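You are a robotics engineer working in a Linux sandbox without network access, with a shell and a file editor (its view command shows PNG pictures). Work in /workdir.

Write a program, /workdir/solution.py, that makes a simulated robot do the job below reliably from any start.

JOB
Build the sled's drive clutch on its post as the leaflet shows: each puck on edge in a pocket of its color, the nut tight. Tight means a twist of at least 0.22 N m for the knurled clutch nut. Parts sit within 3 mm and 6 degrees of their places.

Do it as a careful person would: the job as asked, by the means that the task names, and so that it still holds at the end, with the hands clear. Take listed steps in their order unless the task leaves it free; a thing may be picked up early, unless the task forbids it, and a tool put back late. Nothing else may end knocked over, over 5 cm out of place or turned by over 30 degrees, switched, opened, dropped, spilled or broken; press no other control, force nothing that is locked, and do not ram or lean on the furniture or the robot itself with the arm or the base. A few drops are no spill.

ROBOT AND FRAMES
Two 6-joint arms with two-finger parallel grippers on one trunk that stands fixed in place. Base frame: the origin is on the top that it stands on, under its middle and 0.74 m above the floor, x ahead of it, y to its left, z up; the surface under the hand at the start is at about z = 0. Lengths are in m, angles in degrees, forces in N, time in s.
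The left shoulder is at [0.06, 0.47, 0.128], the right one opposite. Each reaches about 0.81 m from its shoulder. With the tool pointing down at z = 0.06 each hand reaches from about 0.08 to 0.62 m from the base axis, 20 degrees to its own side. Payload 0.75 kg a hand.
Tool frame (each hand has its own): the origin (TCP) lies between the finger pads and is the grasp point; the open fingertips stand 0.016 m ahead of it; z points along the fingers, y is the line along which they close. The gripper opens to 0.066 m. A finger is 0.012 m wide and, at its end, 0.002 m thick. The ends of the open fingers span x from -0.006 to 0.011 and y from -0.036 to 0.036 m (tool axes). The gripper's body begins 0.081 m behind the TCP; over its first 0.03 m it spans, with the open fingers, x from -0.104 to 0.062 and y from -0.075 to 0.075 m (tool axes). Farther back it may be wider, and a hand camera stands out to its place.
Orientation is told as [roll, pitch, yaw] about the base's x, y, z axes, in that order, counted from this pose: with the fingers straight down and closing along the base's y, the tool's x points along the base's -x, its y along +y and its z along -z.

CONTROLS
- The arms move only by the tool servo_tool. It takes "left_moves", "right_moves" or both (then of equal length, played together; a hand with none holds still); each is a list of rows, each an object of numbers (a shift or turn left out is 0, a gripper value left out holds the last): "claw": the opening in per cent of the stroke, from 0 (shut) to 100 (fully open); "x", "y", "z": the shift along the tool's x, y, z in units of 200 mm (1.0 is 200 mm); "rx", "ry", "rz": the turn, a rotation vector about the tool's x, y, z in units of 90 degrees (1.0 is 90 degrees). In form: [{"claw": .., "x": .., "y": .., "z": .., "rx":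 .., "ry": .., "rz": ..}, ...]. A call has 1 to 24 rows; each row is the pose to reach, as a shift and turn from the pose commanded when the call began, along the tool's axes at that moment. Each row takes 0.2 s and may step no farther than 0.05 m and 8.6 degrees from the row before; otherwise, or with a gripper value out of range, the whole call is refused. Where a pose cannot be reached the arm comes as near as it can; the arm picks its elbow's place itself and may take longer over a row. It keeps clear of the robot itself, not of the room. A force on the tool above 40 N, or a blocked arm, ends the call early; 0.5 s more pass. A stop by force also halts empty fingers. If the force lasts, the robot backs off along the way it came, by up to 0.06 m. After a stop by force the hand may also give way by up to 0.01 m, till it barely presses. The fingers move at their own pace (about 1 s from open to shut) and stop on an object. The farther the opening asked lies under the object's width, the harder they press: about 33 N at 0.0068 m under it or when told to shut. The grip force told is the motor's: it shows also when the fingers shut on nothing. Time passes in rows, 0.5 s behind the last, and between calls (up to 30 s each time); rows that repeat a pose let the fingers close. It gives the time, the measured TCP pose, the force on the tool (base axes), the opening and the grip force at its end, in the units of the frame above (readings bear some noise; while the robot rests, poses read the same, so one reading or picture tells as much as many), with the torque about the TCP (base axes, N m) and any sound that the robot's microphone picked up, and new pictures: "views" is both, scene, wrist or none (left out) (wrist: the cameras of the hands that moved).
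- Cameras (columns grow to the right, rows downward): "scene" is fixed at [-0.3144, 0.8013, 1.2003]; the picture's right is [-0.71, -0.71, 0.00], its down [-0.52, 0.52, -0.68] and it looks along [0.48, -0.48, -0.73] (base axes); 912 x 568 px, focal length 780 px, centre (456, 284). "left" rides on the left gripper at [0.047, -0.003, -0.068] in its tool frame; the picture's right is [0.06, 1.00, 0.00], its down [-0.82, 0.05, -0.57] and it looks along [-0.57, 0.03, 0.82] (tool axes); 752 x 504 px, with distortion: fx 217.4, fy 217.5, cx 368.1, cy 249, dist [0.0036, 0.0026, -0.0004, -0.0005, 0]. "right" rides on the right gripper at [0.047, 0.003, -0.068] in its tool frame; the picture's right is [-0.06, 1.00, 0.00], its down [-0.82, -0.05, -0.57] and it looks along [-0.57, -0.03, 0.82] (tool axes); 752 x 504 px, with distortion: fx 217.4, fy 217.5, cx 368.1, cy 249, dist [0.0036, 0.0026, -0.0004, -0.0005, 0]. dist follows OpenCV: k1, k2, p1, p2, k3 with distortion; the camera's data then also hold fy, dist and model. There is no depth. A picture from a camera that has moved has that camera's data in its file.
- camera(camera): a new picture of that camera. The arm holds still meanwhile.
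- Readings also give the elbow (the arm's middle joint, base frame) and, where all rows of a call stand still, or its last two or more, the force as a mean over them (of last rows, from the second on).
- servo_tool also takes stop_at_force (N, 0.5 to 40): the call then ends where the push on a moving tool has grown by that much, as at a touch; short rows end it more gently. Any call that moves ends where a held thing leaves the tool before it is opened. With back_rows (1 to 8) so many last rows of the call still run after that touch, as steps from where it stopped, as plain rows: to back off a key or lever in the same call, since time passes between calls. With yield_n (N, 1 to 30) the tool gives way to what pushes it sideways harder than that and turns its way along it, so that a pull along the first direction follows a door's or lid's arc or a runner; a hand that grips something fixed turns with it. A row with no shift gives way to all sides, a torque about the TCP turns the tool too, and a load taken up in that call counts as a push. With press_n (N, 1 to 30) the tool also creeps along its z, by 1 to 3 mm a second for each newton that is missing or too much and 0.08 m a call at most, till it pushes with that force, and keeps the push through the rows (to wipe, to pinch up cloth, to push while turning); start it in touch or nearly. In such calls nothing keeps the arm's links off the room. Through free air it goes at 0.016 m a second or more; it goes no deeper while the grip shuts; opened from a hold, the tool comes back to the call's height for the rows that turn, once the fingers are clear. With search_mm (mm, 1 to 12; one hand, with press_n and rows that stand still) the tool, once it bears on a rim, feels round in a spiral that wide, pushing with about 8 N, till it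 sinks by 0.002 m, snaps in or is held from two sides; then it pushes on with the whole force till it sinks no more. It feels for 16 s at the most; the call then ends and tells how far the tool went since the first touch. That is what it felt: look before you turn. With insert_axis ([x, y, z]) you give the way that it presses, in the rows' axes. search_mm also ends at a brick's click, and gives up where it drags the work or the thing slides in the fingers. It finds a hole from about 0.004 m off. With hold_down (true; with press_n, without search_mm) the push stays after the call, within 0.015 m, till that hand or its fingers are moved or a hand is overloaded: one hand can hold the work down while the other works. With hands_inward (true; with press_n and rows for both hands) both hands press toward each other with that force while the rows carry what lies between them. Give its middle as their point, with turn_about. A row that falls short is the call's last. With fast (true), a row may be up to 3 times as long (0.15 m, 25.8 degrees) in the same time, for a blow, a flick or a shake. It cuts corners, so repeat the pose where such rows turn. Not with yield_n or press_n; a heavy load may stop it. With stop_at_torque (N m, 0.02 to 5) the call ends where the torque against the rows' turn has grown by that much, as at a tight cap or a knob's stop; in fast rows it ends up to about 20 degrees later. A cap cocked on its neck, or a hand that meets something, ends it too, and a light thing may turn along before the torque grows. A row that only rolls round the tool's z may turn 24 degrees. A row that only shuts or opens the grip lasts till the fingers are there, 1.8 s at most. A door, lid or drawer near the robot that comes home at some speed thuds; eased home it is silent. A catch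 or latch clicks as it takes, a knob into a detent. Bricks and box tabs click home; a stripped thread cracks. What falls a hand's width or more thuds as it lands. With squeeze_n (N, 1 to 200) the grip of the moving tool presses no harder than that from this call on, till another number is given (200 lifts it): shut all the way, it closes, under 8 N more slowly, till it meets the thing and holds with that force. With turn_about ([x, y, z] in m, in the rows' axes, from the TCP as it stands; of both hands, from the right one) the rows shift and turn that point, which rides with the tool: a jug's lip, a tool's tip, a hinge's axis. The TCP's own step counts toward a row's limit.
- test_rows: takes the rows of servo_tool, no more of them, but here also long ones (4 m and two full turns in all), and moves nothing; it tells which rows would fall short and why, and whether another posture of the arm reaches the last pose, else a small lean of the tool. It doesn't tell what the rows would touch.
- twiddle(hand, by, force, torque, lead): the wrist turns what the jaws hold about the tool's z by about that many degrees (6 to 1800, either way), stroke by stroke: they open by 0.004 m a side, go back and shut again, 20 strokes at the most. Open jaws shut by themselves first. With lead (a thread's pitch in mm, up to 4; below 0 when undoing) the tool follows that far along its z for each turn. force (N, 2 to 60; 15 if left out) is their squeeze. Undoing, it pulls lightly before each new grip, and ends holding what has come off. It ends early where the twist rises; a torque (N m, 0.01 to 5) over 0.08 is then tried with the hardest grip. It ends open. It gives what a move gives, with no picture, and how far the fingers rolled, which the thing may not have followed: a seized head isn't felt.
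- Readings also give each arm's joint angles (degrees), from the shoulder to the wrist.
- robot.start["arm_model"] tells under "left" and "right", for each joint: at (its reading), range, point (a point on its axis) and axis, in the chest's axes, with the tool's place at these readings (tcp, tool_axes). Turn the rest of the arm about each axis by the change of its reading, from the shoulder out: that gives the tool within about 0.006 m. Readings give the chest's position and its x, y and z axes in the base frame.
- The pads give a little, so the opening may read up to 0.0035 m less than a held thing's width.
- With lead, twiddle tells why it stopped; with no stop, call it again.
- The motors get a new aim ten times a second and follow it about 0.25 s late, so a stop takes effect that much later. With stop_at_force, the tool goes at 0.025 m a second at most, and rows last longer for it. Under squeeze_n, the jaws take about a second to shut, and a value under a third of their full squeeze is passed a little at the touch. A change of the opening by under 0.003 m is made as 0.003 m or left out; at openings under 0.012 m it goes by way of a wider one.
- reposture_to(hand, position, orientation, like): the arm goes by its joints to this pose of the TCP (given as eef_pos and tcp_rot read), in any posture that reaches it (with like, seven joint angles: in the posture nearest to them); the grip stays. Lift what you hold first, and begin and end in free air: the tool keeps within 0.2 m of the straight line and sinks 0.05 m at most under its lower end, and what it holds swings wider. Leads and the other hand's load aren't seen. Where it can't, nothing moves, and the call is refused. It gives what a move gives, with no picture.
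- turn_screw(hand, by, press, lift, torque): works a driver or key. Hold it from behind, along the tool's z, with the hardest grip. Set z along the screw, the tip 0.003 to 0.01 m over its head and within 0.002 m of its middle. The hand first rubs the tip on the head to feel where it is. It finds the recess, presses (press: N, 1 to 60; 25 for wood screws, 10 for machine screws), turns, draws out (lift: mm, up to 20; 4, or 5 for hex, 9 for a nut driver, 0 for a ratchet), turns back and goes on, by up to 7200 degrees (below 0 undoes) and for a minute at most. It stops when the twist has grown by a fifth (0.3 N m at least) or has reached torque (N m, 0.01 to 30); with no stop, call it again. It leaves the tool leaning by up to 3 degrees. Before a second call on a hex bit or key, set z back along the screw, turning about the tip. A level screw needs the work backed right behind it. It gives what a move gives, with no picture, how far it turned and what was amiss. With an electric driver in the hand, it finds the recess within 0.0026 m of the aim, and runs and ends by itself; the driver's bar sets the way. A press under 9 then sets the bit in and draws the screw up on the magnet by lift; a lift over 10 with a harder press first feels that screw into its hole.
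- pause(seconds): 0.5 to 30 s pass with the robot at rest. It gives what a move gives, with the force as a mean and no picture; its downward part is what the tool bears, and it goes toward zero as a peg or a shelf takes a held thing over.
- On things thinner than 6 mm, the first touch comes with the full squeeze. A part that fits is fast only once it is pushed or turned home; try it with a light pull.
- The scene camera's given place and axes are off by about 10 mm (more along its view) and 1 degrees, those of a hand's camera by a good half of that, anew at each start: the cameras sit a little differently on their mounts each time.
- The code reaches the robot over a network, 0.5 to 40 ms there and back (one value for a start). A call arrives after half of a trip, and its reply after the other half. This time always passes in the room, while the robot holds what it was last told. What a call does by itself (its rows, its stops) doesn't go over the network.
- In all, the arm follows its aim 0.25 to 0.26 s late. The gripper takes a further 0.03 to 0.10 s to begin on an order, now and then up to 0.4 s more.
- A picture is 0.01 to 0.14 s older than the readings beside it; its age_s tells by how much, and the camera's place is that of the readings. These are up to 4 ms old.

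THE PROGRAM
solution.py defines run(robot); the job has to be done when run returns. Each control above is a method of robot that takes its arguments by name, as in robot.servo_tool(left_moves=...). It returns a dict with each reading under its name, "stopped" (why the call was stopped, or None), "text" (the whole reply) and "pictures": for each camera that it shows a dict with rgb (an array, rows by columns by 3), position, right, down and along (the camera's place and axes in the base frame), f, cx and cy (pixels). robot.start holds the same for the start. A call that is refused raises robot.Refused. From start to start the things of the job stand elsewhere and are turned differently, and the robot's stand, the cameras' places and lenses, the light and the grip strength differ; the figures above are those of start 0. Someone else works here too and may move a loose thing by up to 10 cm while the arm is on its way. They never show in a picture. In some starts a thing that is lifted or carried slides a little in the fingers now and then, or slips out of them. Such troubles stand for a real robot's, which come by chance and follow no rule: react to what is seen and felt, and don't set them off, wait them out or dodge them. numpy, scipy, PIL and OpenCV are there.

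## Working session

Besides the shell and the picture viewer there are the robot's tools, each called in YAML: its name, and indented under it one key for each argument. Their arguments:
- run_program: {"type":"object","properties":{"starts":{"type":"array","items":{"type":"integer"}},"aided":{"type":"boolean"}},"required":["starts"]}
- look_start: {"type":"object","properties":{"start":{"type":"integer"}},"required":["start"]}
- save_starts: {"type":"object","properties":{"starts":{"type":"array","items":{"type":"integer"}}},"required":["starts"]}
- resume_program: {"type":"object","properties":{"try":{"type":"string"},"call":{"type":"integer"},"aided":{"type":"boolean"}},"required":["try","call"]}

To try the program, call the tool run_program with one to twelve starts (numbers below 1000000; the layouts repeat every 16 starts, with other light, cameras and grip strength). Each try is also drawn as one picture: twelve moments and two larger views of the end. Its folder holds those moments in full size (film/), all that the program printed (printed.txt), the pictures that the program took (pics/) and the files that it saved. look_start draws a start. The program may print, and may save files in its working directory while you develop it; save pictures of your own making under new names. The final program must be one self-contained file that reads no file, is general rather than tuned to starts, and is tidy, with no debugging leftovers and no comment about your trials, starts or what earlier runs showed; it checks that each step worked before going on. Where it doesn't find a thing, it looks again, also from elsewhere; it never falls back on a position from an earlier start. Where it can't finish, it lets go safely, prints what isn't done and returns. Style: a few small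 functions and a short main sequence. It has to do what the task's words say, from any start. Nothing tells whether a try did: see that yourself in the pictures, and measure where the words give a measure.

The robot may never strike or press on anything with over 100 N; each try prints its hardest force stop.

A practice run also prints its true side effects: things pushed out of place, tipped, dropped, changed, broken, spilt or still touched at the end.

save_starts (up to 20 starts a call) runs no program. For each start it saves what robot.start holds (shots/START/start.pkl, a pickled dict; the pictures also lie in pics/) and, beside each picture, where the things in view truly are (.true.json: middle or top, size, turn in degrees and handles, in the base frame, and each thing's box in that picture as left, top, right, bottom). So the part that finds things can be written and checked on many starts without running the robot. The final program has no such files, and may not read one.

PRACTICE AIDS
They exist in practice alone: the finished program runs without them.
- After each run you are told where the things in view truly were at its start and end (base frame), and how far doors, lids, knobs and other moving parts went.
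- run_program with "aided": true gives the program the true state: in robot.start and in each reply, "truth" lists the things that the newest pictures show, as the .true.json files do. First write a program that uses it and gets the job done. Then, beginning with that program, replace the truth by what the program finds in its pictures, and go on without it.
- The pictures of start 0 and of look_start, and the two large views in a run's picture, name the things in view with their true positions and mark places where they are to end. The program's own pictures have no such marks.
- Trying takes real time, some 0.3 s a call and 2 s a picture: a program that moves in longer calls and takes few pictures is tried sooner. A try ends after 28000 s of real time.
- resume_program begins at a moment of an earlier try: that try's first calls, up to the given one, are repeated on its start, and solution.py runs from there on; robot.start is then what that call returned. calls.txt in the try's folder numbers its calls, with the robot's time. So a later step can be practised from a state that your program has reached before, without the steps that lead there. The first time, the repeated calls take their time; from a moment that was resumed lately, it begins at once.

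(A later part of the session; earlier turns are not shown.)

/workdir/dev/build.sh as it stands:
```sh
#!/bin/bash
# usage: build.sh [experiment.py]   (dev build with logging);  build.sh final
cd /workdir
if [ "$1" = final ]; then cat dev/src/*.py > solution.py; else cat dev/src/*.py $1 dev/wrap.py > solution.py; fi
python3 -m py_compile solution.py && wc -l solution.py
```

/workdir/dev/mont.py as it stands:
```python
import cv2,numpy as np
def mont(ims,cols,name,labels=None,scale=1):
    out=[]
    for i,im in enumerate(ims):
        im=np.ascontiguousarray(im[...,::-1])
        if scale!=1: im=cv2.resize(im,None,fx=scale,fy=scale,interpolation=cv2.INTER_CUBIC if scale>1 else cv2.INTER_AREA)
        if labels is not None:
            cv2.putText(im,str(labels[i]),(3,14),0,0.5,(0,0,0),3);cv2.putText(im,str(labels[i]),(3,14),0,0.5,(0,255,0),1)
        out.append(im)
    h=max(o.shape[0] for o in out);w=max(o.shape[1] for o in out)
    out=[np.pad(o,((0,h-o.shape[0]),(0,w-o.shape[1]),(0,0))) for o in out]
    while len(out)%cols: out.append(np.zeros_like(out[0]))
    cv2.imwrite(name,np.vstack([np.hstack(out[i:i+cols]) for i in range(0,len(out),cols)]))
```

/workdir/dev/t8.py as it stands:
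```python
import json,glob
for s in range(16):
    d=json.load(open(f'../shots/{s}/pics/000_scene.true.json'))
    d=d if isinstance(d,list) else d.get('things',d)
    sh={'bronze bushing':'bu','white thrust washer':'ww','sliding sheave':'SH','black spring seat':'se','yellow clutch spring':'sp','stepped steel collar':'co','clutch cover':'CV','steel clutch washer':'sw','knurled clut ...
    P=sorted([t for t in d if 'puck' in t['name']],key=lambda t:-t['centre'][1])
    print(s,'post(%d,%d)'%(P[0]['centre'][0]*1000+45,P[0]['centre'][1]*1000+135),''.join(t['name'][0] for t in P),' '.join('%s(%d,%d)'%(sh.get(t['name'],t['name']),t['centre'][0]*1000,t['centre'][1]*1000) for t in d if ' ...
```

```bash
cd /workdir && cat dev/src/60_build.py dev/wrap.py dev/off.py
```

```text
# ---------------------------------------------------------------- building

class Step:
    """A ring's way down the post: the rim that it must pass, where it comes to rest, and how low the fingertips may go."""

    def __init__(self, part, rim, seat, lowest=0):
        self.part, self.rim, self.seat, self.lowest = part, rim * MM, seat * MM, lowest * MM


UNDER_THE_PUCKS = [Step(BUSHING, 132, 36, 63), Step(WHITE_WASHER, 132, 58, 63), Step(SHEAVE, 132, 62),
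                   Step(SEAT, 113, 80, 93), Step(SPRING, 113, 84, 93), Step(SEAT, 113, 108)]
OVER_THE_PUCKS = [Step(COLLAR, 132, 113), Step(COVER, 132, 117), Step(STEEL_WASHER, 153, 133, 134)]
LAST_STEP = Step(NUT, 153, 137)
OVER_POST = 0.16


def sight_stack(bench, view, height, doubt, held=None):
    """Measures where the post's axis is at this height, and how the sheave's pockets are turned."""
    parts = [thing.part for thing in bench.mounted]
    pieces = [(POST.outline, np.eye(4))]
    pieces += [(thing.part.outline, thing.place) for thing in bench.mounted if thing.part not in (SEAT, SPRING) + PUCKS]
    if SHEAVE in parts:
        sheave = bench.mounted[parts.index(SHEAVE)].place
        pieces += [(lambda eye: box_outline(POCKET, eye), sheave @ about(2, 60 * DEG * k)) for k in range(6)]
    covers = bench.stack + ([(held.part, view.hand @ held.place)] if held else [])
    guess, outline = bench.post.place, joined(pieces)
    step = max(0.7 * MM, doubt / 12)
    start = best_shift(view, outline, guess, grid((doubt, step), (doubt, step), (doubt / 2, 3 * step)), covers)[0]
    place, match = fit(view, outline, guess, [doubt] * 3 + [doubt * 2] * 2 + [3 * DEG], covers=covers, start=start,
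                       pivot=UP * height)
    LOG("stack", view, place, match, height)
    if match < 0.3:
        raise Mishap("the post doesn't show clearly")
    bench.post.place = pose(carry(place, UP * height) - UP * height) @ about(2, np.arctan2(place[1, 0], place[0, 0]))
    return Thing(POST, place)


def study_post(bench):
    """Looks at the post from all sides, to correct the left arm's readings where they matter most."""
    arm = bench.left
    for turn, lean, back in ((0, 20, 0.01), (-130, 0, 0.02), (-60, 15, 0.01), (60, 15, 0.01), (130, 0, 0.02), (0, 0, 0)):
        yaw = arm.bearing(bench.post.spot) + turn * DEG
        hand = hand_pose(bench.post.spot + circle(-back, 0.172, yaw), yaw, lean * DEG)
        if arm.reaches(hand):
            bench.travel(arm, hand, FULL_OPENING)
            view = arm.look()
            arm.note(view, sight_stack(bench, view, 0.12, 0.02), 0, POST)
            arm.calibrate()
            bench.post.place = pose(carry(arm.hand @ inv(view.hand), bench.post.place[:3, 3] + UP * 0.12) - UP * 0.12)


def carry_to_rim(bench, held, step):
    """Brings a held ring onto the post's axis, just over the rim; gives the hand's pose for any height there."""
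    arm, yaw = bench.left, bench.left.bearing(bench.post.spot)

    def at(height, beyond=0.0):
        return hand_for(held, bench.post.place[:3, 3] + circle(beyond, height, yaw), yaw)

    def sight(doubt):
        view = arm.look()
        check_hold(arm, view, held)
        if held.part.radius < 0.05:
            sight_stack(bench, view, step.rim, doubt, held)
        LOG("sighted", bench, view, held, step)

    bench.travel(arm, at(OVER_POST + 0.01, 0.03))
    arm.move(at(OVER_POST, 0.03), step=4 * MM)
    sight(5 * MM)
    arm.move(at(OVER_POST), at(OVER_POST - 3 * MM), step=8 * MM)
    arm.move(at(step.rim + 4 * MM), step=5 * MM)
    sight(1.5 * MM)
    arm.settle(at(step.rim + 4 * MM), 0.7 * MM)
    LOG("settled", bench, arm, held, step)
    return at


def thread(bench, held, step):
    """Lowers a held ring down the post and lets go of it."""
    arm, at = bench.left, carry_to_rim(bench, held, step)
    lowest = max(step.seat - 3 * MM, step.lowest - at(0)[2, 3] + bench.post.place[2, 3])
    arm.move(at(max(lowest, step.rim - 0.009)), step=1.5 * MM, touching=True)
    view = arm.look()
    LOG("through", bench, view, held, step)
    check_hold(arm, view, Thing(held.part, held.place))
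    arm.move(at(lowest), step=4 * MM, touching=True)
    LOG("low", bench, arm, held, lowest)
    let_go(arm, held.part, 0.012, OVER_POST + 0.01 - arm.hand[2, 3])


def view_from_above(bench):
    arm = bench.left
    bench.travel(arm, hand_pose(bench.post.spot + UP * 0.172, arm.bearing(bench.post.spot)), FULL_OPENING)
    return arm.look()


def find_pockets(bench, view, height):
    """Turns the post's frame so that the sheave's red pockets lie on its x axis and at 120 and 240 degrees."""
    angles = np.linspace(0, 2 * np.pi, 180, endpoint=False)
    kind = view.colours(carry(bench.post.place, circle(PUCK_SEAT[0], height + 0.025, angles)))[0]
    waves = np.sum((1.0 * (kind == RED) - (kind == BLUE)) * np.exp(3j * angles))
    bench.post.place = bench.post.place @ about(2, np.angle(waves) / 3)


def is_seated(bench, step):
    """Looks whether a ring lies level on its seat, and if so counts it as mounted."""
    view = view_from_above(bench)
    if step.part is SHEAVE:
        find_pockets(bench, view, step.seat)
    bench.mounted.append(Thing(step.part, pose(UP * step.seat)))
    sight_stack(bench, view, 0.12, 5 * MM)
    seat = bench.post.place @ pose(UP * step.seat)
    place, match = fit(view, step.part.outline, seat, [2 * MM] * 3 + [3 * DEG] * 3, covers=bench.stack[:-1])
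    LOG("seated", view, step, inv(seat) @ place, match)
    if match < 0.25 or norm((inv(seat) @ place)[:3, 3]) > 3.5 * MM or angle_between(place[:3, 2], UP) > 5 * DEG:
        bench.mounted.pop()
        return False
    return True


def mount(bench, step):
    thread(bench, fetch(bench, step.part), step)
    if not is_seated(bench, step):
        raise Trouble(f"the {step.part.name} isn't seated")


def pocket_pose(pocket):
    """Where a puck belongs in a pocket, in the post's frame."""
    return pose(UP * UNDER_THE_PUCKS[2].seat) @ about(2, 60 * DEG * pocket) @ pose(PUCK_SEAT) @ about(0, np.pi / 2)


def set_puck(bench, pocket):
    arm, part = bench.left, PUCKS[pocket % 2]
    held = fetch(bench, part)

    def at(height):
        place = bench.post.place @ pocket_pose(pocket)
        inward = np.arctan2(-place[1, 0], -place[0, 0])
        facing_in = hand_for(held, place[:3, 3] + UP * height, inward)
        return facing_in if arm.reaches(facing_in) else hand_for(held, place[:3, 3] + UP * height, inward + np.pi)

    bench.travel(arm, at(0.07))
    for height, doubt in ((0.055, 6 * MM), (0.016, 1.5 * MM)):
        arm.move(at(height), step=5 * MM)
        view = arm.look()
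        check_hold(arm, view, held)
        sight_stack(bench, view, 0.09, doubt, held)
        LOG("puck", bench, view, held, pocket)
    arm.settle(at(0.016), 0.7 * MM)
    arm.move(at(-3 * MM), step=2 * MM, touching=True)
    LOG("puck down", bench, arm, held, pocket)
    let_go(arm, part, 8 * MM, 0.06)
    view = arm.look()
    sight_stack(bench, view, 0.09, 3 * MM)
    seat = bench.post.place @ pocket_pose(pocket)
    place, match = fit(view, part.outline, seat, [3 * MM] * 3 + [4 * DEG] * 3, covers=bench.stack)
    LOG("seated", view, Step(part, 0, 0), inv(seat) @ place, match)
    if match < 0.25 or norm((inv(seat) @ place)[:3, 3]) > 4 * MM:
        raise Trouble(f"the {part.name} isn't in its pocket")
    bench.mounted.append(Thing(part, pocket_pose(pocket)))


def screw_on_nut(bench):
    arm = bench.left
    held = fetch(bench, NUT)
    LOG("checkpoint", bench, "nut", held)
    at = carry_to_rim(bench, held, LAST_STEP)
    LOG("checkpoint", bench, "nut over", held)
    arm.move(at(LAST_STEP.rim - 6 * MM), step=1.5 * MM, touching=True)
    LOG("low", bench, arm, held, LAST_STEP.rim)
    for _ in range(4):
        arm.read(arm.robot.twiddle(hand="left", by=1080, force=15, torque=0.3, lead=2))
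        LOG("through", bench, arm.look(), held, LAST_STEP)


def run(robot):
    bench = Bench(robot)
    bench.survey()
    study_post(bench)
    clear_around_post(bench)
    build(bench)


def build(bench):
    jobs = [(mount, step) for step in UNDER_THE_PUCKS] + [(set_puck, pocket) for pocket in range(6)]
    for job, what in (jobs + [(mount, step) for step in OVER_THE_PUCKS])[len(bench.mounted):]:
        LOG("checkpoint", bench, len(bench.mounted))
        job(bench, what)
    screw_on_nut(bench)


# ---- development only
import pickle as _pickle, traceback as _tb, time as _time, io as _io, base64 as _b64, zlib as _z
np.set_printoptions(precision=1, suppress=True, linewidth=250)
_LINES = []
def _say(*a, loud=False):
    t = ' '.join(str(x) for x in a); _LINES.append(t)
    if loud: print(t[:300])
class _Rec:
    def __init__(s, robot):
        s._r = robot; s.Refused = robot.Refused; s.start = robot.start; s.log = []; s.n = 0; s.truth = robot.start.get('truth'); s.t = 0; s.pics = 0
    def __getattr__(s, name):
        f = getattr(s._r, name)
        def g(**kw):
            r = f(**kw); s.n += 1
            if r.get('truth'): s.truth = r['truth']
            s.t = r.get('time', s.t)
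            for p in r.get('pictures', {}).values(): s.pics += 1; p['index'] = s.pics
            s.log.append((name, kw, {k: (v if k != 'pictures' else {c: {a: b for a, b in p.items() if a != 'rgb'} for c, p in v.items()}) for k, v in r.items()}))
            extra = [l for l in r['text'].split('\n') if not l.startswith(('time', 'left_', 'right_', 'chest', 'taken')) and 'joints allow a turn' not in l]
            if extra or r['stopped']: _say('   !!', s.n, name, r['stopped'], extra)
            return r
        return g
_views = []
_view_of = Arm.view_of
def _view_of2(self, picture, joints):
    v = _view_of(self, picture, joints); v.index = picture.get('index')
    _views.append(dict(index=v.index, side=self.side, joints=joints, camera=v.camera, hand=v.hand, opening=v.opening, grey=v.grey, truth=REC.truth, n=REC.n))
    return v
Arm.view_of = _view_of2
def _parts(): return {p.name: p for p in globals().values() if isinstance(p, Part)}
def _dumps(x):
    class P(_pickle.Pickler):
        def persistent_id(s, o):
            if isinstance(o, Part): return o.name
            if isinstance(o, _Rec): return 'robot'
            if isinstance(o, type) and o.__name__ in ('Thing', 'Arm', 'Bench', 'Step'): return 'class ' + o.__name__
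            if isinstance(o, dict) and 'text' in o and 'stopped' in o: return 'reply'
    b = _io.BytesIO(); P(b).dump(x); return b.getvalue()
def _loads(b):
    class U(_pickle.Unpickler):
        def persistent_load(s, k): return REC if k == 'robot' else REC.start if k == 'reply' else globals()[k[6:]] if k.startswith('class ') else _parts()[k]
    return U(_io.BytesIO(b)).load()
_CHECK = {}; _EVENTS = []
def _true(part, near):
    words = part.name.split(); T = [t for t in REC.truth or [] if all(w in t['name'] for w in words)]
    if not T: return None
    return min(T, key=lambda t: norm(np.array(t['centre']) - near))
def _tt(part, near):
    t = _true(part, near)
    return '' if t is None else 'TRUE %s z%d tilt%d' % (np.round(np.array(t['centre'][:2]) * 1000).astype(int), round(t['foot_top_z'][0] * 1000), t['tilt'])
def _rel(bench, part, near):
    t = _true(part, near); ref = [_true(p, bench.post.spot) for p in [m.part for m in bench.mounted if m.part in (BUSHING, WHITE_WASHER, SHEAVE, COLLAR)]]
    ref = [r['centre'][:2] for r in ref if r]
    if t is None: return ''
    post = np.round(np.array(ref[0] if ref else t['centre'][:2]) / .05 - (0, .6)) * .05 + (0, .03)
    return 'TRUE %s z%d tilt%d' % ((np.array(t['centre'][:2]) - post) * 1000, round(t['foot_top_z'][0] * 1000), t['tilt'])
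def _mid(bench, place, part): return (carry(place, UP * (0 if part in PUCKS else part.height / 2)) - bench.post.place[:3, 3]) * 1000
def LOG(tag, *a):
    o = None
    if tag == 'checkpoint':
        _CHECK[a[1]] = (REC.n, _dumps(a)); o = ('=====', a[1], 'call', REC.n, 't', round(REC.t))
    elif tag == 'seen':
        v, t = a; o = ('#%d' % v.index, t.part.name, t.place[:3, 3] * 1000, 'm%.2f' % t.match, _tt(t.part, t.spot)); _EVENTS.append((tag, v.index, t.part.name, t.place))
    elif tag == 'gripped':
        arm, h = a; o = (arm.side, h.place[:3, 3] * 1000, 'open %.1f' % (arm.opening * 1000), 'tipz %.1f' % (arm.hand[2, 3] * 1000), 'lean %d' % round(angle_between(arm.hand[:3, 2], -UP) / DEG))
    elif tag == 'held':
        v, h, pl, m = a; new = inv(v.hand) @ pl; o = ('#%d' % v.index, 'shift', (new - h.place)[:3, 3] * 1000, 'turn', turn_of(new @ inv(h.place)) / DEG, 'm%.2f' % m, 'open %.1f' % (v.opening * 1000)); _EVENTS.append((tag, v.index, h.part.name, pl))
    elif tag == 'aside':
        arm, h, hand = a; o = (arm.side, hand[:3, 3] * 1000)
    elif tag == 'stack':
        v, pl, m, z = a; o = ('#%d' % v.index, carry(pl, UP * z) * 1000 - (0, 0, z * 1000), 'tilt', pl[:2, 2] / DEG, 'yaw %.1f' % (np.arctan2(pl[1, 0], pl[0, 0]) / DEG), 'm%.2f' % m); _EVENTS.append((tag, v.index, 'post', pl))
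    elif tag in ('sighted', 'through', 'settled', 'low'):
        b, v, h = a[:3]; pl = v.hand @ h.place; o = (_mid(b, pl, h.part)[:2], 'z%.1f' % ((pl - b.post.place)[2, 3] * 1000), 'tilt', pl[:2, 2] / DEG, _rel(b, h.part, pl[:3, 3]) if tag in ('sighted', 'through') else np.array(v.reply['left_contact_force']))
    elif tag in ('puck', 'puck down'):
        b, v, h, k = a; pl = v.hand @ h.place; P = b.post.place @ pocket_pose(k); o = ('rad,up,tan', (inv(P) @ pl)[:3, 3] * 1000, 'axis', (inv(P) @ pl)[:2, 2] / DEG, _rel(b, h.part, pl[:3, 3]) if tag == 'puck' else '')
    elif tag == 'seated':
        v, st, d, m = a; o = ('#%d' % v.index, st.part.name, d[:3, 3] * 1000, d[:2, 2] / DEG, 'm%.2f' % m, _tt(st.part, v.hand[:3, 3]))
    else: o = a
    _say(' ', tag, *o)
_run = run
_print = print
def run(robot):
    global REC
    REC = _Rec(robot); t0 = _time.process_time()
    try:
        if 'STATE' in globals(): resume(*_loads(_z.decompress(_b64.b64decode(STATE))))
        else: _run(REC)
    except Exception as e: _say(_tb.format_exc()); print(repr(e))
    print('cpu', round(_time.process_time() - t0), 'calls', REC.n, 'time', round(REC.t), 'checkpoint', list(_CHECK)[-1:])
    open('dev.txt', 'w').write('\n'.join(_LINES) + '\n')
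    _pickle.dump(dict(log=REC.log, views=_views, check=_CHECK, events=_EVENTS, start={k: v for k, v in robot.start.items() if k != 'pictures'}), open('log.pkl', 'wb'))
"""offline helpers: load the source and a run's views"""
import glob,pickle,os,sys
sys.path.insert(0,'/workdir/dev')
from mont import mont
for _f in sorted(glob.glob('/workdir/dev/src/*.py')): exec(compile(open(_f).read(),_f,'exec'))
LOG=lambda *a:None
np.set_printoptions(precision=2,suppress=True,linewidth=200)
class Run:
    def __init__(s,n):
        s.dir=glob.glob('/workdir/runs/%03d_*'%n)[0] if isinstance(n,int) else n
        d=pickle.load(open(s.dir+'/log.pkl','rb'));s.log=d['log'];s.views=d['views'];s.start=d['start'];s.d=d
        s.files=[f for f in sorted(glob.glob(s.dir+'/pics/*.png'),key=lambda f:int(os.path.basename(f).split('_')[0])) if not os.path.basename(f).startswith('000')]
        s.pics=[p for l in s.log for p in l[2].get('pictures',{}).values()]
        s.files=s.files[-len(s.pics):]
        s.greys={};s.by={v['index']:v for v in s.views}
    def pic(s,i): return dict(s.pics[i-1],rgb=cv2.imread(s.files[i-1])[...,::-1].copy())
    def grey(s,side):
        if side not in s.greys: s.greys[side]=np.median([s.pic(v['index'])['rgb'][:200] for v in [v for v in s.views if v['side']==side][:5]],(0,1,2))
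        return s.greys[side]
    def view(s,i):
        r=s.by[i];v=View(s.pic(i),r['camera'],r['hand'],r['opening'],r['grey'] if 'grey' in r else s.grey(r['side']));v.mask_fingers();v.joints=r['joints'];v.truth=r['truth'];v.side=r['side'];v.rgb=s.pic(i)['rgb'];v.index=i
        return v
def overlay(v,items,sc=3,pad=10,gamma=.7,box=None):
    """items: (outline, place[, covers])"""
    U=[v.project(carry(it[1],visible_edges(v,*it)[0])) for it in items]
    im=cv2.resize((255*(v.rgb/255)**gamma).astype(np.uint8),None,fx=sc,fy=sc,interpolation=cv2.INTER_CUBIC)
    for k,uv in enumerate(U):
        for p in (uv+.5)*sc-.5: cv2.circle(im,(int(round(p[0])),int(round(p[1]))),1,[(0,255,0),(255,0,255),(0,255,255)][k%3],-1)
    if box is None:
        u=np.vstack(U) if U and sum(map(len,U)) else np.array([[200,100],[550,300]]);box=[max(0,u[:,0].min()-pad),max(0,u[:,1].min()-pad),u[:,0].max()+pad,u[:,1].max()+pad]
    return im[int(box[1]*sc):int(box[3]*sc),int(box[0]*sc):int(box[2]*sc)]
class FakeRobot:
    def __init__(s,start): s.start=start
    def reposture_to(s,**k): return s.start
def fake_arm(side,s=0):
    return Arm(FakeRobot(pickle.load(open(f'/workdir/shots/{s}/start.pkl','rb'))),side)
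```

```bash
cd /workdir && dev/build.sh && cd dev && python3 t8.py 2>/dev/null | head -40
```

```text
1294 solution.py
0 post(350,180) rrbrbb bu(447,49) ww(515,45) SH(239,357) se(515,-30) se(515,-105) sp(482,141) co(477,-285) CV(521,541) sw(515,-175) nu(194,-69)
1 post(300,80) rrbrbb bu(141,101) ww(465,-55) SH(205,331) se(465,-130) se(463,-206) sp(378,195) co(159,-233) CV(553,423) sw(466,-280) nu(326,-17)
2 post(300,130) rrbrbb bu(150,157) ww(465,-5) SH(327,397) se(465,-80) se(465,-155) sp(173,45) co(381,-52) CV(532,518) sw(464,-236) nu(165,-70)
3 post(350,180) rrbrbb bu(242,234) ww(515,45) SH(286,399) se(515,-30) se(515,-105) sp(477,192) co(456,-275) CV(602,528) sw(515,-175) nu(294,-286)
4 post(300,130) rrbrbb bu(219,249) ww(465,-5) SH(337,415) se(462,-77) se(460,-147) sp(414,232) co(121,74) CV(565,482) sw(465,-225) nu(147,-278)
5 post(300,230) rrbrbb bu(155,193) ww(465,95) SH(358,525) se(465,20) se(462,-58) sp(439,226) co(152,98) CV(560,556) sw(465,-125) nu(263,-219)
6 post(250,180) rrbrbb bu(332,82) ww(415,45) SH(236,598) se(416,-23) se(415,-105) sp(280,330) co(371,222) CV(465,565) sw(415,-175) nu(282,-235)
7 post(300,230) rrbrbb bu(318,37) ww(465,95) SH(243,555) se(465,20) se(468,-56) sp(236,400) co(264,-236) CV(451,571) sw(465,-125) nu(330,-38)
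8 post(350,180) rrbrbb bu(201,129) ww(514,55) SH(356,458) se(515,-30) se(515,-105) sp(240,247) co(420,37) CV(536,567) sw(515,-175) nu(137,70)
9 post(250,80) rrbrbb bu(151,24) ww(415,-55) SH(96,246) se(416,-123) se(415,-205) sp(143,113) co(505,-194) CV(346,467) sw(415,-275) nu(276,-361)
10 post(300,180) rrbrbb bu(198,333) ww(465,45) SH(305,494) se(465,-30) se(465,-105) sp(267,343) co(164,236) CV(535,545) sw(465,-175) nu(439,327)
11 post(250,130) rrbrbb bu(314,55) ww(415,-5) SH(198,291) se(419,-71) se(415,-155) sp(392,163) co(132,52) CV(373,503) sw(415,-225) nu(317,-250)
12 post(350,80) rrbrbb bu(398,180) ww(515,-55) SH(243,301) se(515,-130) se(515,-205) sp(500,143) co(678,-330) CV(584,466) sw(515,-275) nu(445,-35)
13 post(300,30) rrbrbb bu(126,75) ww(464,-104) SH(133,273) se(465,-180) se(465,-255) sp(404,-18) co(326,-418) CV(434,327) sw(465,-325) nu(383,-219)
14 post(350,180) rrbrbb bu(201,181) ww(514,53) SH(290,498) se(510,-28) se(515,-105) sp(370,287) co(487,284) CV(532,471) sw(515,-175) nu(276,111)
15 post(350,180) rrbrbb bu(402,93) ww(515,45) SH(256,430) se(515,-30) se(515,-105) sp(511,160) co(391,-5) CV(595,542) sw(515,-175) nu(223,-13)
```

run_program:
  starts: [5,2]
  aided: true

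```text
start 5: the program ran to its end; ended at 434 s after 188 calls; force stops 1, the hardest at 56 N; side effects: clutch seat1 is still touched; picture: runs/012_start5/film.png
truly, at the start (base frame, m): bronze bushing middle [0.155, 0.193, 0.011], turned -44.0 degrees; white thrust washer middle [0.465, 0.095, 0.016], turned -90.0 degrees; sliding sheave middle [0.358, 0.525, 0.026], turned -68.0 degrees; black spring seat middle [0.465, 0.02, 0.016], turned -90.0 degrees; black spring seat middle [0.462, -0.058, 0.016], turned -91.0 degrees; yellow clutch spring middle [0.439, 0.226, 0.012], turned 127.0 degrees; red clutch puck middle [0.255, 0.095, 0.019], turned -180.0 degrees; blue clutch puck middle [0.255, -0.001, 0.019], turned -180.0 degrees; red clutch puck middle [0.255, 0.047, 0.019], turned -180.0 degrees; blue clutch puck middle [0.255, -0.097, 0.019], turned -180.0 degrees; red clutch puck middle [0.255, -0.049, 0.019], turned -180.0 degrees; blue clutch puck middle [0.255, -0.145, 0.019], turned -180.0 degrees; stepped steel collar middle [0.152, 0.098, 0.009], turned -87.0 degrees; clutch cover middle [0.56, 0.556, 0.008], turned -96.0 degrees; steel clutch washer middle [0.465, -0.125, 0.016], turned -90.0 degrees; knurled clutch nut middle [0.263, -0.219, 0.008], turned 129.0 degrees
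truly, at the end (base frame, m): sliding sheave middle [0.299, 0.23, 0.088], turned -128.0 degrees; black spring seat middle [0.155, 0.278, 0.007], turned -59.0 degrees; yellow clutch spring middle [0.299, 0.23, 0.096], turned -141.0 degrees; red clutch puck middle [0.101, 0.014, 0.014], turned -65.0 degrees; blue clutch puck middle [0.255, -0.001, 0.019], turned -180.0 degrees; red clutch puck middle [0.255, 0.047, 0.019], turned -180.0 degrees; blue clutch puck middle [0.255, -0.097, 0.019], turned -180.0 degrees; red clutch puck middle [0.255, -0.049, 0.019], turned -180.0 degrees; blue clutch puck middle [0.255, -0.145, 0.019], turned -180.0 degrees; clutch cover middle [0.56, 0.556, 0.008], turned -96.0 degrees; steel clutch washer middle [0.465, -0.125, 0.016], turned -90.0 degrees; knurled clutch nut middle [0.263, -0.219, 0.008], turned 129.0 degrees; wheel middle [0.3, -0.63, 0.17], turned -90.0 degrees; axle spacer middle [0.3, -0.63, 0.137], turned -90.0 degrees; wheel middle [0.3, -0.63, 0.104], turned -90.0 degrees; axle spacer middle [0.3, -0.63, 0.071], turned -90.0 degrees
Mishap('the left arm was stopped: stopped in row 9 (left hand): the force on the tool passed its limit at 56 N (the readings are from after the stop); the commanded pose is now the measured one')
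cpu 42 calls 188 time 434 checkpoint [5]

start 2: the program ran to its end; ended at 683 s after 300 calls; force stops 0; side effects: none; picture: runs/012_start2/film.png
truly, at the start (base frame, m): bronze bushing middle [0.15, 0.157, 0.011], turned -39.0 degrees; white thrust washer middle [0.465, -0.005, 0.016], turned -90.0 degrees; sliding sheave middle [0.327, 0.397, 0.026], turned -27.0 degrees; black spring seat middle [0.465, -0.08, 0.016], turned -90.0 degrees; black spring seat middle [0.465, -0.155, 0.016], turned -90.0 degrees; yellow clutch spring middle [0.173, 0.045, 0.012], turned 29.0 degrees; red clutch puck middle [0.255, -0.005, 0.019], turned -180.0 degrees; blue clutch puck middle [0.255, -0.101, 0.019], turned -180.0 degrees; red clutch puck middle [0.255, -0.053, 0.019], turned -180.0 degrees; blue clutch puck middle [0.255, -0.197, 0.019], turned -180.0 degrees; red clutch puck middle [0.255, -0.149, 0.019], turned -180.0 degrees; blue clutch puck middle [0.255, -0.245, 0.019], turned -180.0 degrees; stepped steel collar middle [0.381, -0.052, 0.009], turned -8.0 degrees; clutch cover middle [0.532, 0.518, 0.008], turned 83.0 degrees; steel clutch washer middle [0.464, -0.236, 0.016], turned -92.0 degrees; knurled clutch nut middle [0.165, -0.07, 0.008], turned -51.0 degrees
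truly, at the end (base frame, m): sliding sheave middle [0.3, 0.13, 0.088], turned -70.0 degrees; black spring seat middle [0.3, 0.129, 0.082], turned -36.0 degrees; black spring seat middle [0.299, 0.129, 0.11], turned -44.0 degrees; yellow clutch spring middle [0.3, 0.129, 0.096], turned 74.0 degrees; red clutch puck middle [0.343, 0.145, 0.094], turned 22.0 degrees; blue clutch puck middle [0.308, 0.175, 0.094], turned 82.0 degrees; red clutch puck middle [0.265, 0.158, 0.094], turned 140.0 degrees; blue clutch puck middle [0.097, 0.014, 0.014], turned 115.0 degrees; red clutch puck middle [0.255, -0.149, 0.019], turned -180.0 degrees; blue clutch puck middle [0.255, -0.245, 0.019], turned -180.0 degrees; stepped steel collar middle [0.381, -0.052, 0.009], turned -8.0 degrees; clutch cover middle [0.532, 0.518, 0.008], turned 83.0 degrees; steel clutch washer middle [0.464, -0.236, 0.016], turned -92.0 degrees; knurled clutch nut middle [0.165, -0.07, 0.008], turned -51.0 degrees; cracked wheel middle [0.4, -0.47, 0.022], turned -90.0 degrees; wheel middle [0.3, -0.73, 0.17], turned -90.0 degrees
Mishap('the left arm was stopped: None')
cpu 45 calls 300 time 683 checkpoint [9]
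```

```bash
cd /workdir && cat runs/012_start5/dev.txt | cut -c1-220
```

```text
  stack #11 [295.7 226.6   0.5] tilt [-0.2 -0.1] yaw 0.1 m0.61
  stack #12 [293.7 227.5  -0.5] tilt [-0.2 -0. ] yaw -0.0 m0.69
  stack #13 [294.9 226.1   0.1] tilt [-0.  -0.1] yaw -0.0 m0.67
  stack #14 [295.9 227.4   0.1] tilt [-0.   0.1] yaw -0.0 m0.68
  stack #15 [295.4 227.9  -0.1] tilt [-0.3  0.1] yaw 0.0 m0.70
  stack #16 [296.1 226.   -0.2] tilt [-0.1 -0.1] yaw -0.0 m0.61
  seen #17 red puck [259.7  87.9  21. ] m0.56 TRUE [255  95] z5 tilt90
  gripped right [0.7 0.  0.9] open 14.9 tipz 22.5 lean 30
  aside right [104.8   5.4  14.9]
  checkpoint ===== 0 call 54 t 150
  seen #18 bronze bushing [150.4 187.8  -1.4] m0.75 TRUE [155 193] z0 tilt0
  gripped left [-0.6  0.  12.2] open 35.1 tipz 10.8 lean 0
  held #19 shift [ 0.2  0.1 -1.8] turn [-0.2 -0.7  0. ] m0.55 open 35.1
  stack #19 [296.1 226.3  -0.3] tilt [-0.2 -0. ] yaw -0.0 m0.62
  sighted [ 21.2 -21.6] z163.1 tilt [-1.   0.6] TRUE [ 21. -21.] z161 tilt0
  held #20 shift [-0.5 -0.2  1.8] turn [ 1.4 -0.1  0. ] m0.46 open 35.1
  stack #20 [296.2 226.1  -0. ] tilt [-0. -0.] yaw -0.0 m0.57
  sighted [ 0.2 -0.3] z134.4 tilt [0.8 1. ] TRUE [-0.  0.] z134 tilt1
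  settled [ 0.2 -0.2] z137.6 tilt [-0.1  0.2] [ 2.1 -2.6 -0.3]
  through [ 0.1 -0.1] z125.6 tilt [-0.4  0.2] TRUE [-0.  0.] z126 tilt1
  held #21 shift [-0.   0.2  2.3] turn [0.7 1.4 0. ] m0.52 open 35.1
  low [ 0.4 -0.6] z53.5 tilt [-0.3  0.3] [ 0.4 -0.6 -0.3]
  stack #22 [295.9 226.   -0.4] tilt [-0.  -0.1] yaw -0.0 m0.57
  seated #22 bronze bushing [-0.2 -0.8  0.7] [-0.6  1.4] m0.78 TRUE [300 229] z36 tilt0
  checkpoint ===== 1 call 79 t 206
  seen #23 white thrust washer [461.   91.4  16. ] m0.68 TRUE [465  95] z14 tilt0
  gripped left [-0.   0.  -2.2] open 42.4 tipz 14.4 lean 20
  held #24 shift [-0.   0.   0.5] turn [ 0.6  0.1 -0.2] m0.59 open 42.4
  stack #24 [296.3 225.9  -0.2] tilt [-0.   0.1] yaw -0.0 m0.53
  sighted [ 19.7 -20.2] z159.9 tilt [0.3 0.4] TRUE [ 20. -20.] z158 tilt1
  held #25 shift [-0.2  0.1  0.3] turn [-0.  -0.7 -0. ] m0.50 open 42.4
  stack #25 [296.7 225.5   0.2] tilt [-0.1 -0. ] yaw 0.0 m0.60
  sighted [ 0.1 -0.7] z138.3 tilt [-0.7  0.9] TRUE [-0. -1.] z137 tilt0
  settled [0.8 0.6] z136.6 tilt [0.  0.1] [ 1.5 -0.6  0.9]
  through [ 0.1 -0. ] z123.3 tilt [-0.  -0.2] TRUE [-0. -1.] z121 tilt2
  held #26 shift [-0.1  0.1  0.3] turn [ 0.1 -0.1 -0. ] m0.31 open 42.4
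  low [-0.3  0.7] z63.8 tilt [-0.1 -0.2] [-1.3  0.5 -0.6]
  stack #27 [296.1 225.9  -0.5] tilt [-0.1 -0.2] yaw 0.0 m0.48
  seated #27 white thrust washer [-0.8  1.4  0.7] [-0.8  0.8] m0.32 TRUE [300 230] z58 tilt0
  checkpoint ===== 2 call 105 t 261
  seen #28 sliding sheave [356.5 524.9   0.7] m0.68 TRUE [358 525] z0 tilt0
  gripped left [ 0.1  0.  34.3] open 37.0 tipz 35.0 lean 0
  held #29 shift [-0.3  0.2  0.3] turn [-0.  -0.1  0. ] m0.58 open 37.0
  sighted [ 21.2 -22.2] z160.5 tilt [-0.3  0.1] TRUE [ 21. -22.] z159 tilt0
  held #30 shift [-0.  0. -0.] turn [-0. -0. -0.] m0.59 open 37.0
  sighted [ 0.6 -0.8] z135.7 tilt [-0.1 -0. ] TRUE [ 1. -1.] z134 tilt0
  settled [-0.1  0.4] z135.3 tilt [ 0.1 -0.2] [ 0.5  0.  -8. ]
  through [ 0.3 -0. ] z125.8 tilt [-0.3  0.2] TRUE [-0.  0.] z124 tilt0
  held #31 shift [ 0.  0. -0.] turn [ 0.  0. -0.] m0.58 open 37.0
  low [ 0.7 -0.7] z63.2 tilt [-0.5  0.5] [-0.6 -0.1 -7.2]
  stack #32 [295.9 225.8  -0.1] tilt [-0.1  0.2] yaw -34.2 m0.61
  seated #32 sliding sheave [0.2 0.  0. ] [-0.2 -0.2] m0.72 TRUE [300 229] z62 tilt0
  checkpoint ===== 3 call 128 t 306
  seen #33 black spring seat [460.3  16.5  15.9] m0.63 TRUE [465  20] z14 tilt0
  gripped left [-2.1  0.  -1.8] open 51.8 tipz 15.4 lean 20
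  held #34 shift [ 0.5 -0.   1.7] turn [ 1.1 -0.2 -0.4] m0.73 open 51.8
  stack #34 [296.4 225.9   0.6] tilt [-0.   0.4] yaw -34.3 m0.55
  sighted [ 21.1 -20.9] z157.2 tilt [0.6 0.8] TRUE [ 21. -21.] z156 tilt1
  held #35 shift [-0.1  0.   0.1] turn [ 0.1 -0.4 -0. ] m0.56 open 51.8
  stack #35 [296.7 225.1   0.9] tilt [ 0. -0.] yaw -34.2 m0.46
  sighted [1.2 0.6] z120.3 tilt [-0.5  0.6] TRUE [1. 0.] z120 tilt0
  settled [ 0.4 -0.4] z116.7 tilt [0.1 0.1] [-1.4  0.9 -1. ]
  through [ 0.6 -0. ] z105.5 tilt [-0.3  0.1] TRUE [ 1. -1.] z105 tilt0
  held #36 shift [ 0.3  0.  -0.8] turn [-0.1  0.7  0. ] m0.33 open 51.8
  low [0.9 0.2] z96.1 tilt [-0.4  0.3] [-0.2  0.5  3.5]
  stack #37 [295.8 226.2  -0.1] tilt [-0.2 -0.4] yaw -36.2 m0.54
  seated #37 black spring seat [-0.2  0.3  1.1] [ 1.2 -1.5] m0.47 TRUE [300 231] z83 tilt14
  checkpoint ===== 4 call 154 t 357
  seen #38 clutch spring [434.7 221.5  -0.5] m0.70 TRUE [439 226] z0 tilt0
  gripped left [ 2.4  0.  12. ] open 49.4 tipz 11.8 lean 10
  held #39 shift [-0.1  0.2  0. ] turn [ 0.5 -0.1 -0.1] m0.52 open 49.4
  stack #39 [296.  226.5   0.2] tilt [-0.  -0.4] yaw -36.2 m0.56
  sighted [ 21.4 -21.8] z162.2 tilt [0.  0.8] TRUE [ 21. -21.] z162 tilt1
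  held #40 shift [ 0.1  0.1 -0.2] turn [-0.2  0.2  0. ] m0.57 open 49.4
  stack #40 [296.4 226.1   0.8] tilt [-0.1 -0.1] yaw -36.1 m0.56
  sighted [0.  0.7] z120.6 tilt [-0.4  0.1] TRUE [-1.  1.] z120 tilt1
  settled [-0.5 -0.2] z117.8 tilt [-0.1 -0. ] [ 0.7  0.8 -0.9]
  through [0.1 0.2] z104.2 tilt [ 0.  -0.1] TRUE [-1.  1.] z105 tilt1
  held #41 shift [-0.2 -0.  -0.7] turn [-0.1 -0.7  0. ] m0.47 open 49.4
  low [ 0.4 -0.2] z83.1 tilt [-0.2  0.1] [ 0.5 -0.8  3.6]
  stack #42 [295.5 226.1   0.2] tilt [ 0.3 -0.1] yaw -37.6 m0.59
  seated #42 clutch spring [ 0.2  0.1 -1.7] [-1.2 -0.8] m0.69 TRUE [299 230] z84 tilt0
  checkpoint ===== 5 call 178 t 406
  seen #43 black spring seat [457.3 -61.3  16.9] m0.67 TRUE [462 -58] z14 tilt0
  gripped left [-0.7  0.  -3.4] open 51.8 tipz 13.9 lean 30
  aside left [151.1 274.9   0. ]
   !! 188 servo_tool stopped in row 9 (left hand): the force on the tool passed its limit at 56 N (the readings are from after the stop); the commanded pose is now the measured one ['stops so far: 1, the hardest at 56 N'
Traceback (most recent call last):
  File "solution.py", line 1290, in run
    else: _run(REC)
          ~~~~^^^^^
  File "solution.py", line 1193, in run
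    build(bench)
    ~~~~~^^^^^^^
  File "solution.py", line 1200, in build
    job(bench, what)
    ~~~^^^^^^^^^^^^^
  File "solution.py", line 1134, in mount
    thread(bench, fetch(bench, step.part), step)
                  ~~~~~^^^^^^^^^^^^^^^^^^
  File "solution.py", line 1002, in fetch
    bring_near(bench, thing)
    ~~~~~~~~~~^^^^^^^^^^^^^^
  File "solution.py", line 989, in bring_near
    set_aside(bench, arm, pick_up(bench, arm, thing, ANY_LEAN))
    ~~~~~~~~~^^^^^^^^^^^^^^^^^^^^^^^^^^^^^^^^^^^^^^^^^^^^^^^^^^
  File "solution.py", line 978, in set_aside
    arm.move(raised(hand, -5 * MM), step=5 * MM, touching=True)
    ~~~~~~~~^^^^^^^^^^^^^^^^^^^^^^^^^^^^^^^^^^^^^^^^^^^^^^^^^^^
  File "solution.py", line 607, in move
    self.follow([q for a, b in zip(starts, goals) for q in self.line(a, b, step)], claw, touching)
    ~~~~~~~~~~~^^^^^^^^^^^^^^^^^^^^^^^^^^^^^^^^^^^^^^^^^^^^^^^^^^^^^^^^^^^^^^^^^^^^^^^^^^^^^^^^^^^
  File "solution.py", line 588, in follow
    self.send(commands + [commands[-1]] * 2 + [q + middle + self.bias], claw)
    ~~~~~~~~~^^^^^^^^^^^^^^^^^^^^^^^^^^^^^^^^^^^^^^^^^^^^^^^^^^^^^^^^^^^^^^^^
  File "solution.py", line 578, in send
    raise Mishap(f"the {self.side} arm was stopped: {self.reply['stopped']}")
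<run_path>.Mishap: the left arm was stopped: stopped in row 9 (left hand): the force on the tool passed its limit at 56 N (the readings are from after the stop); the commanded pose is now the measured one
```

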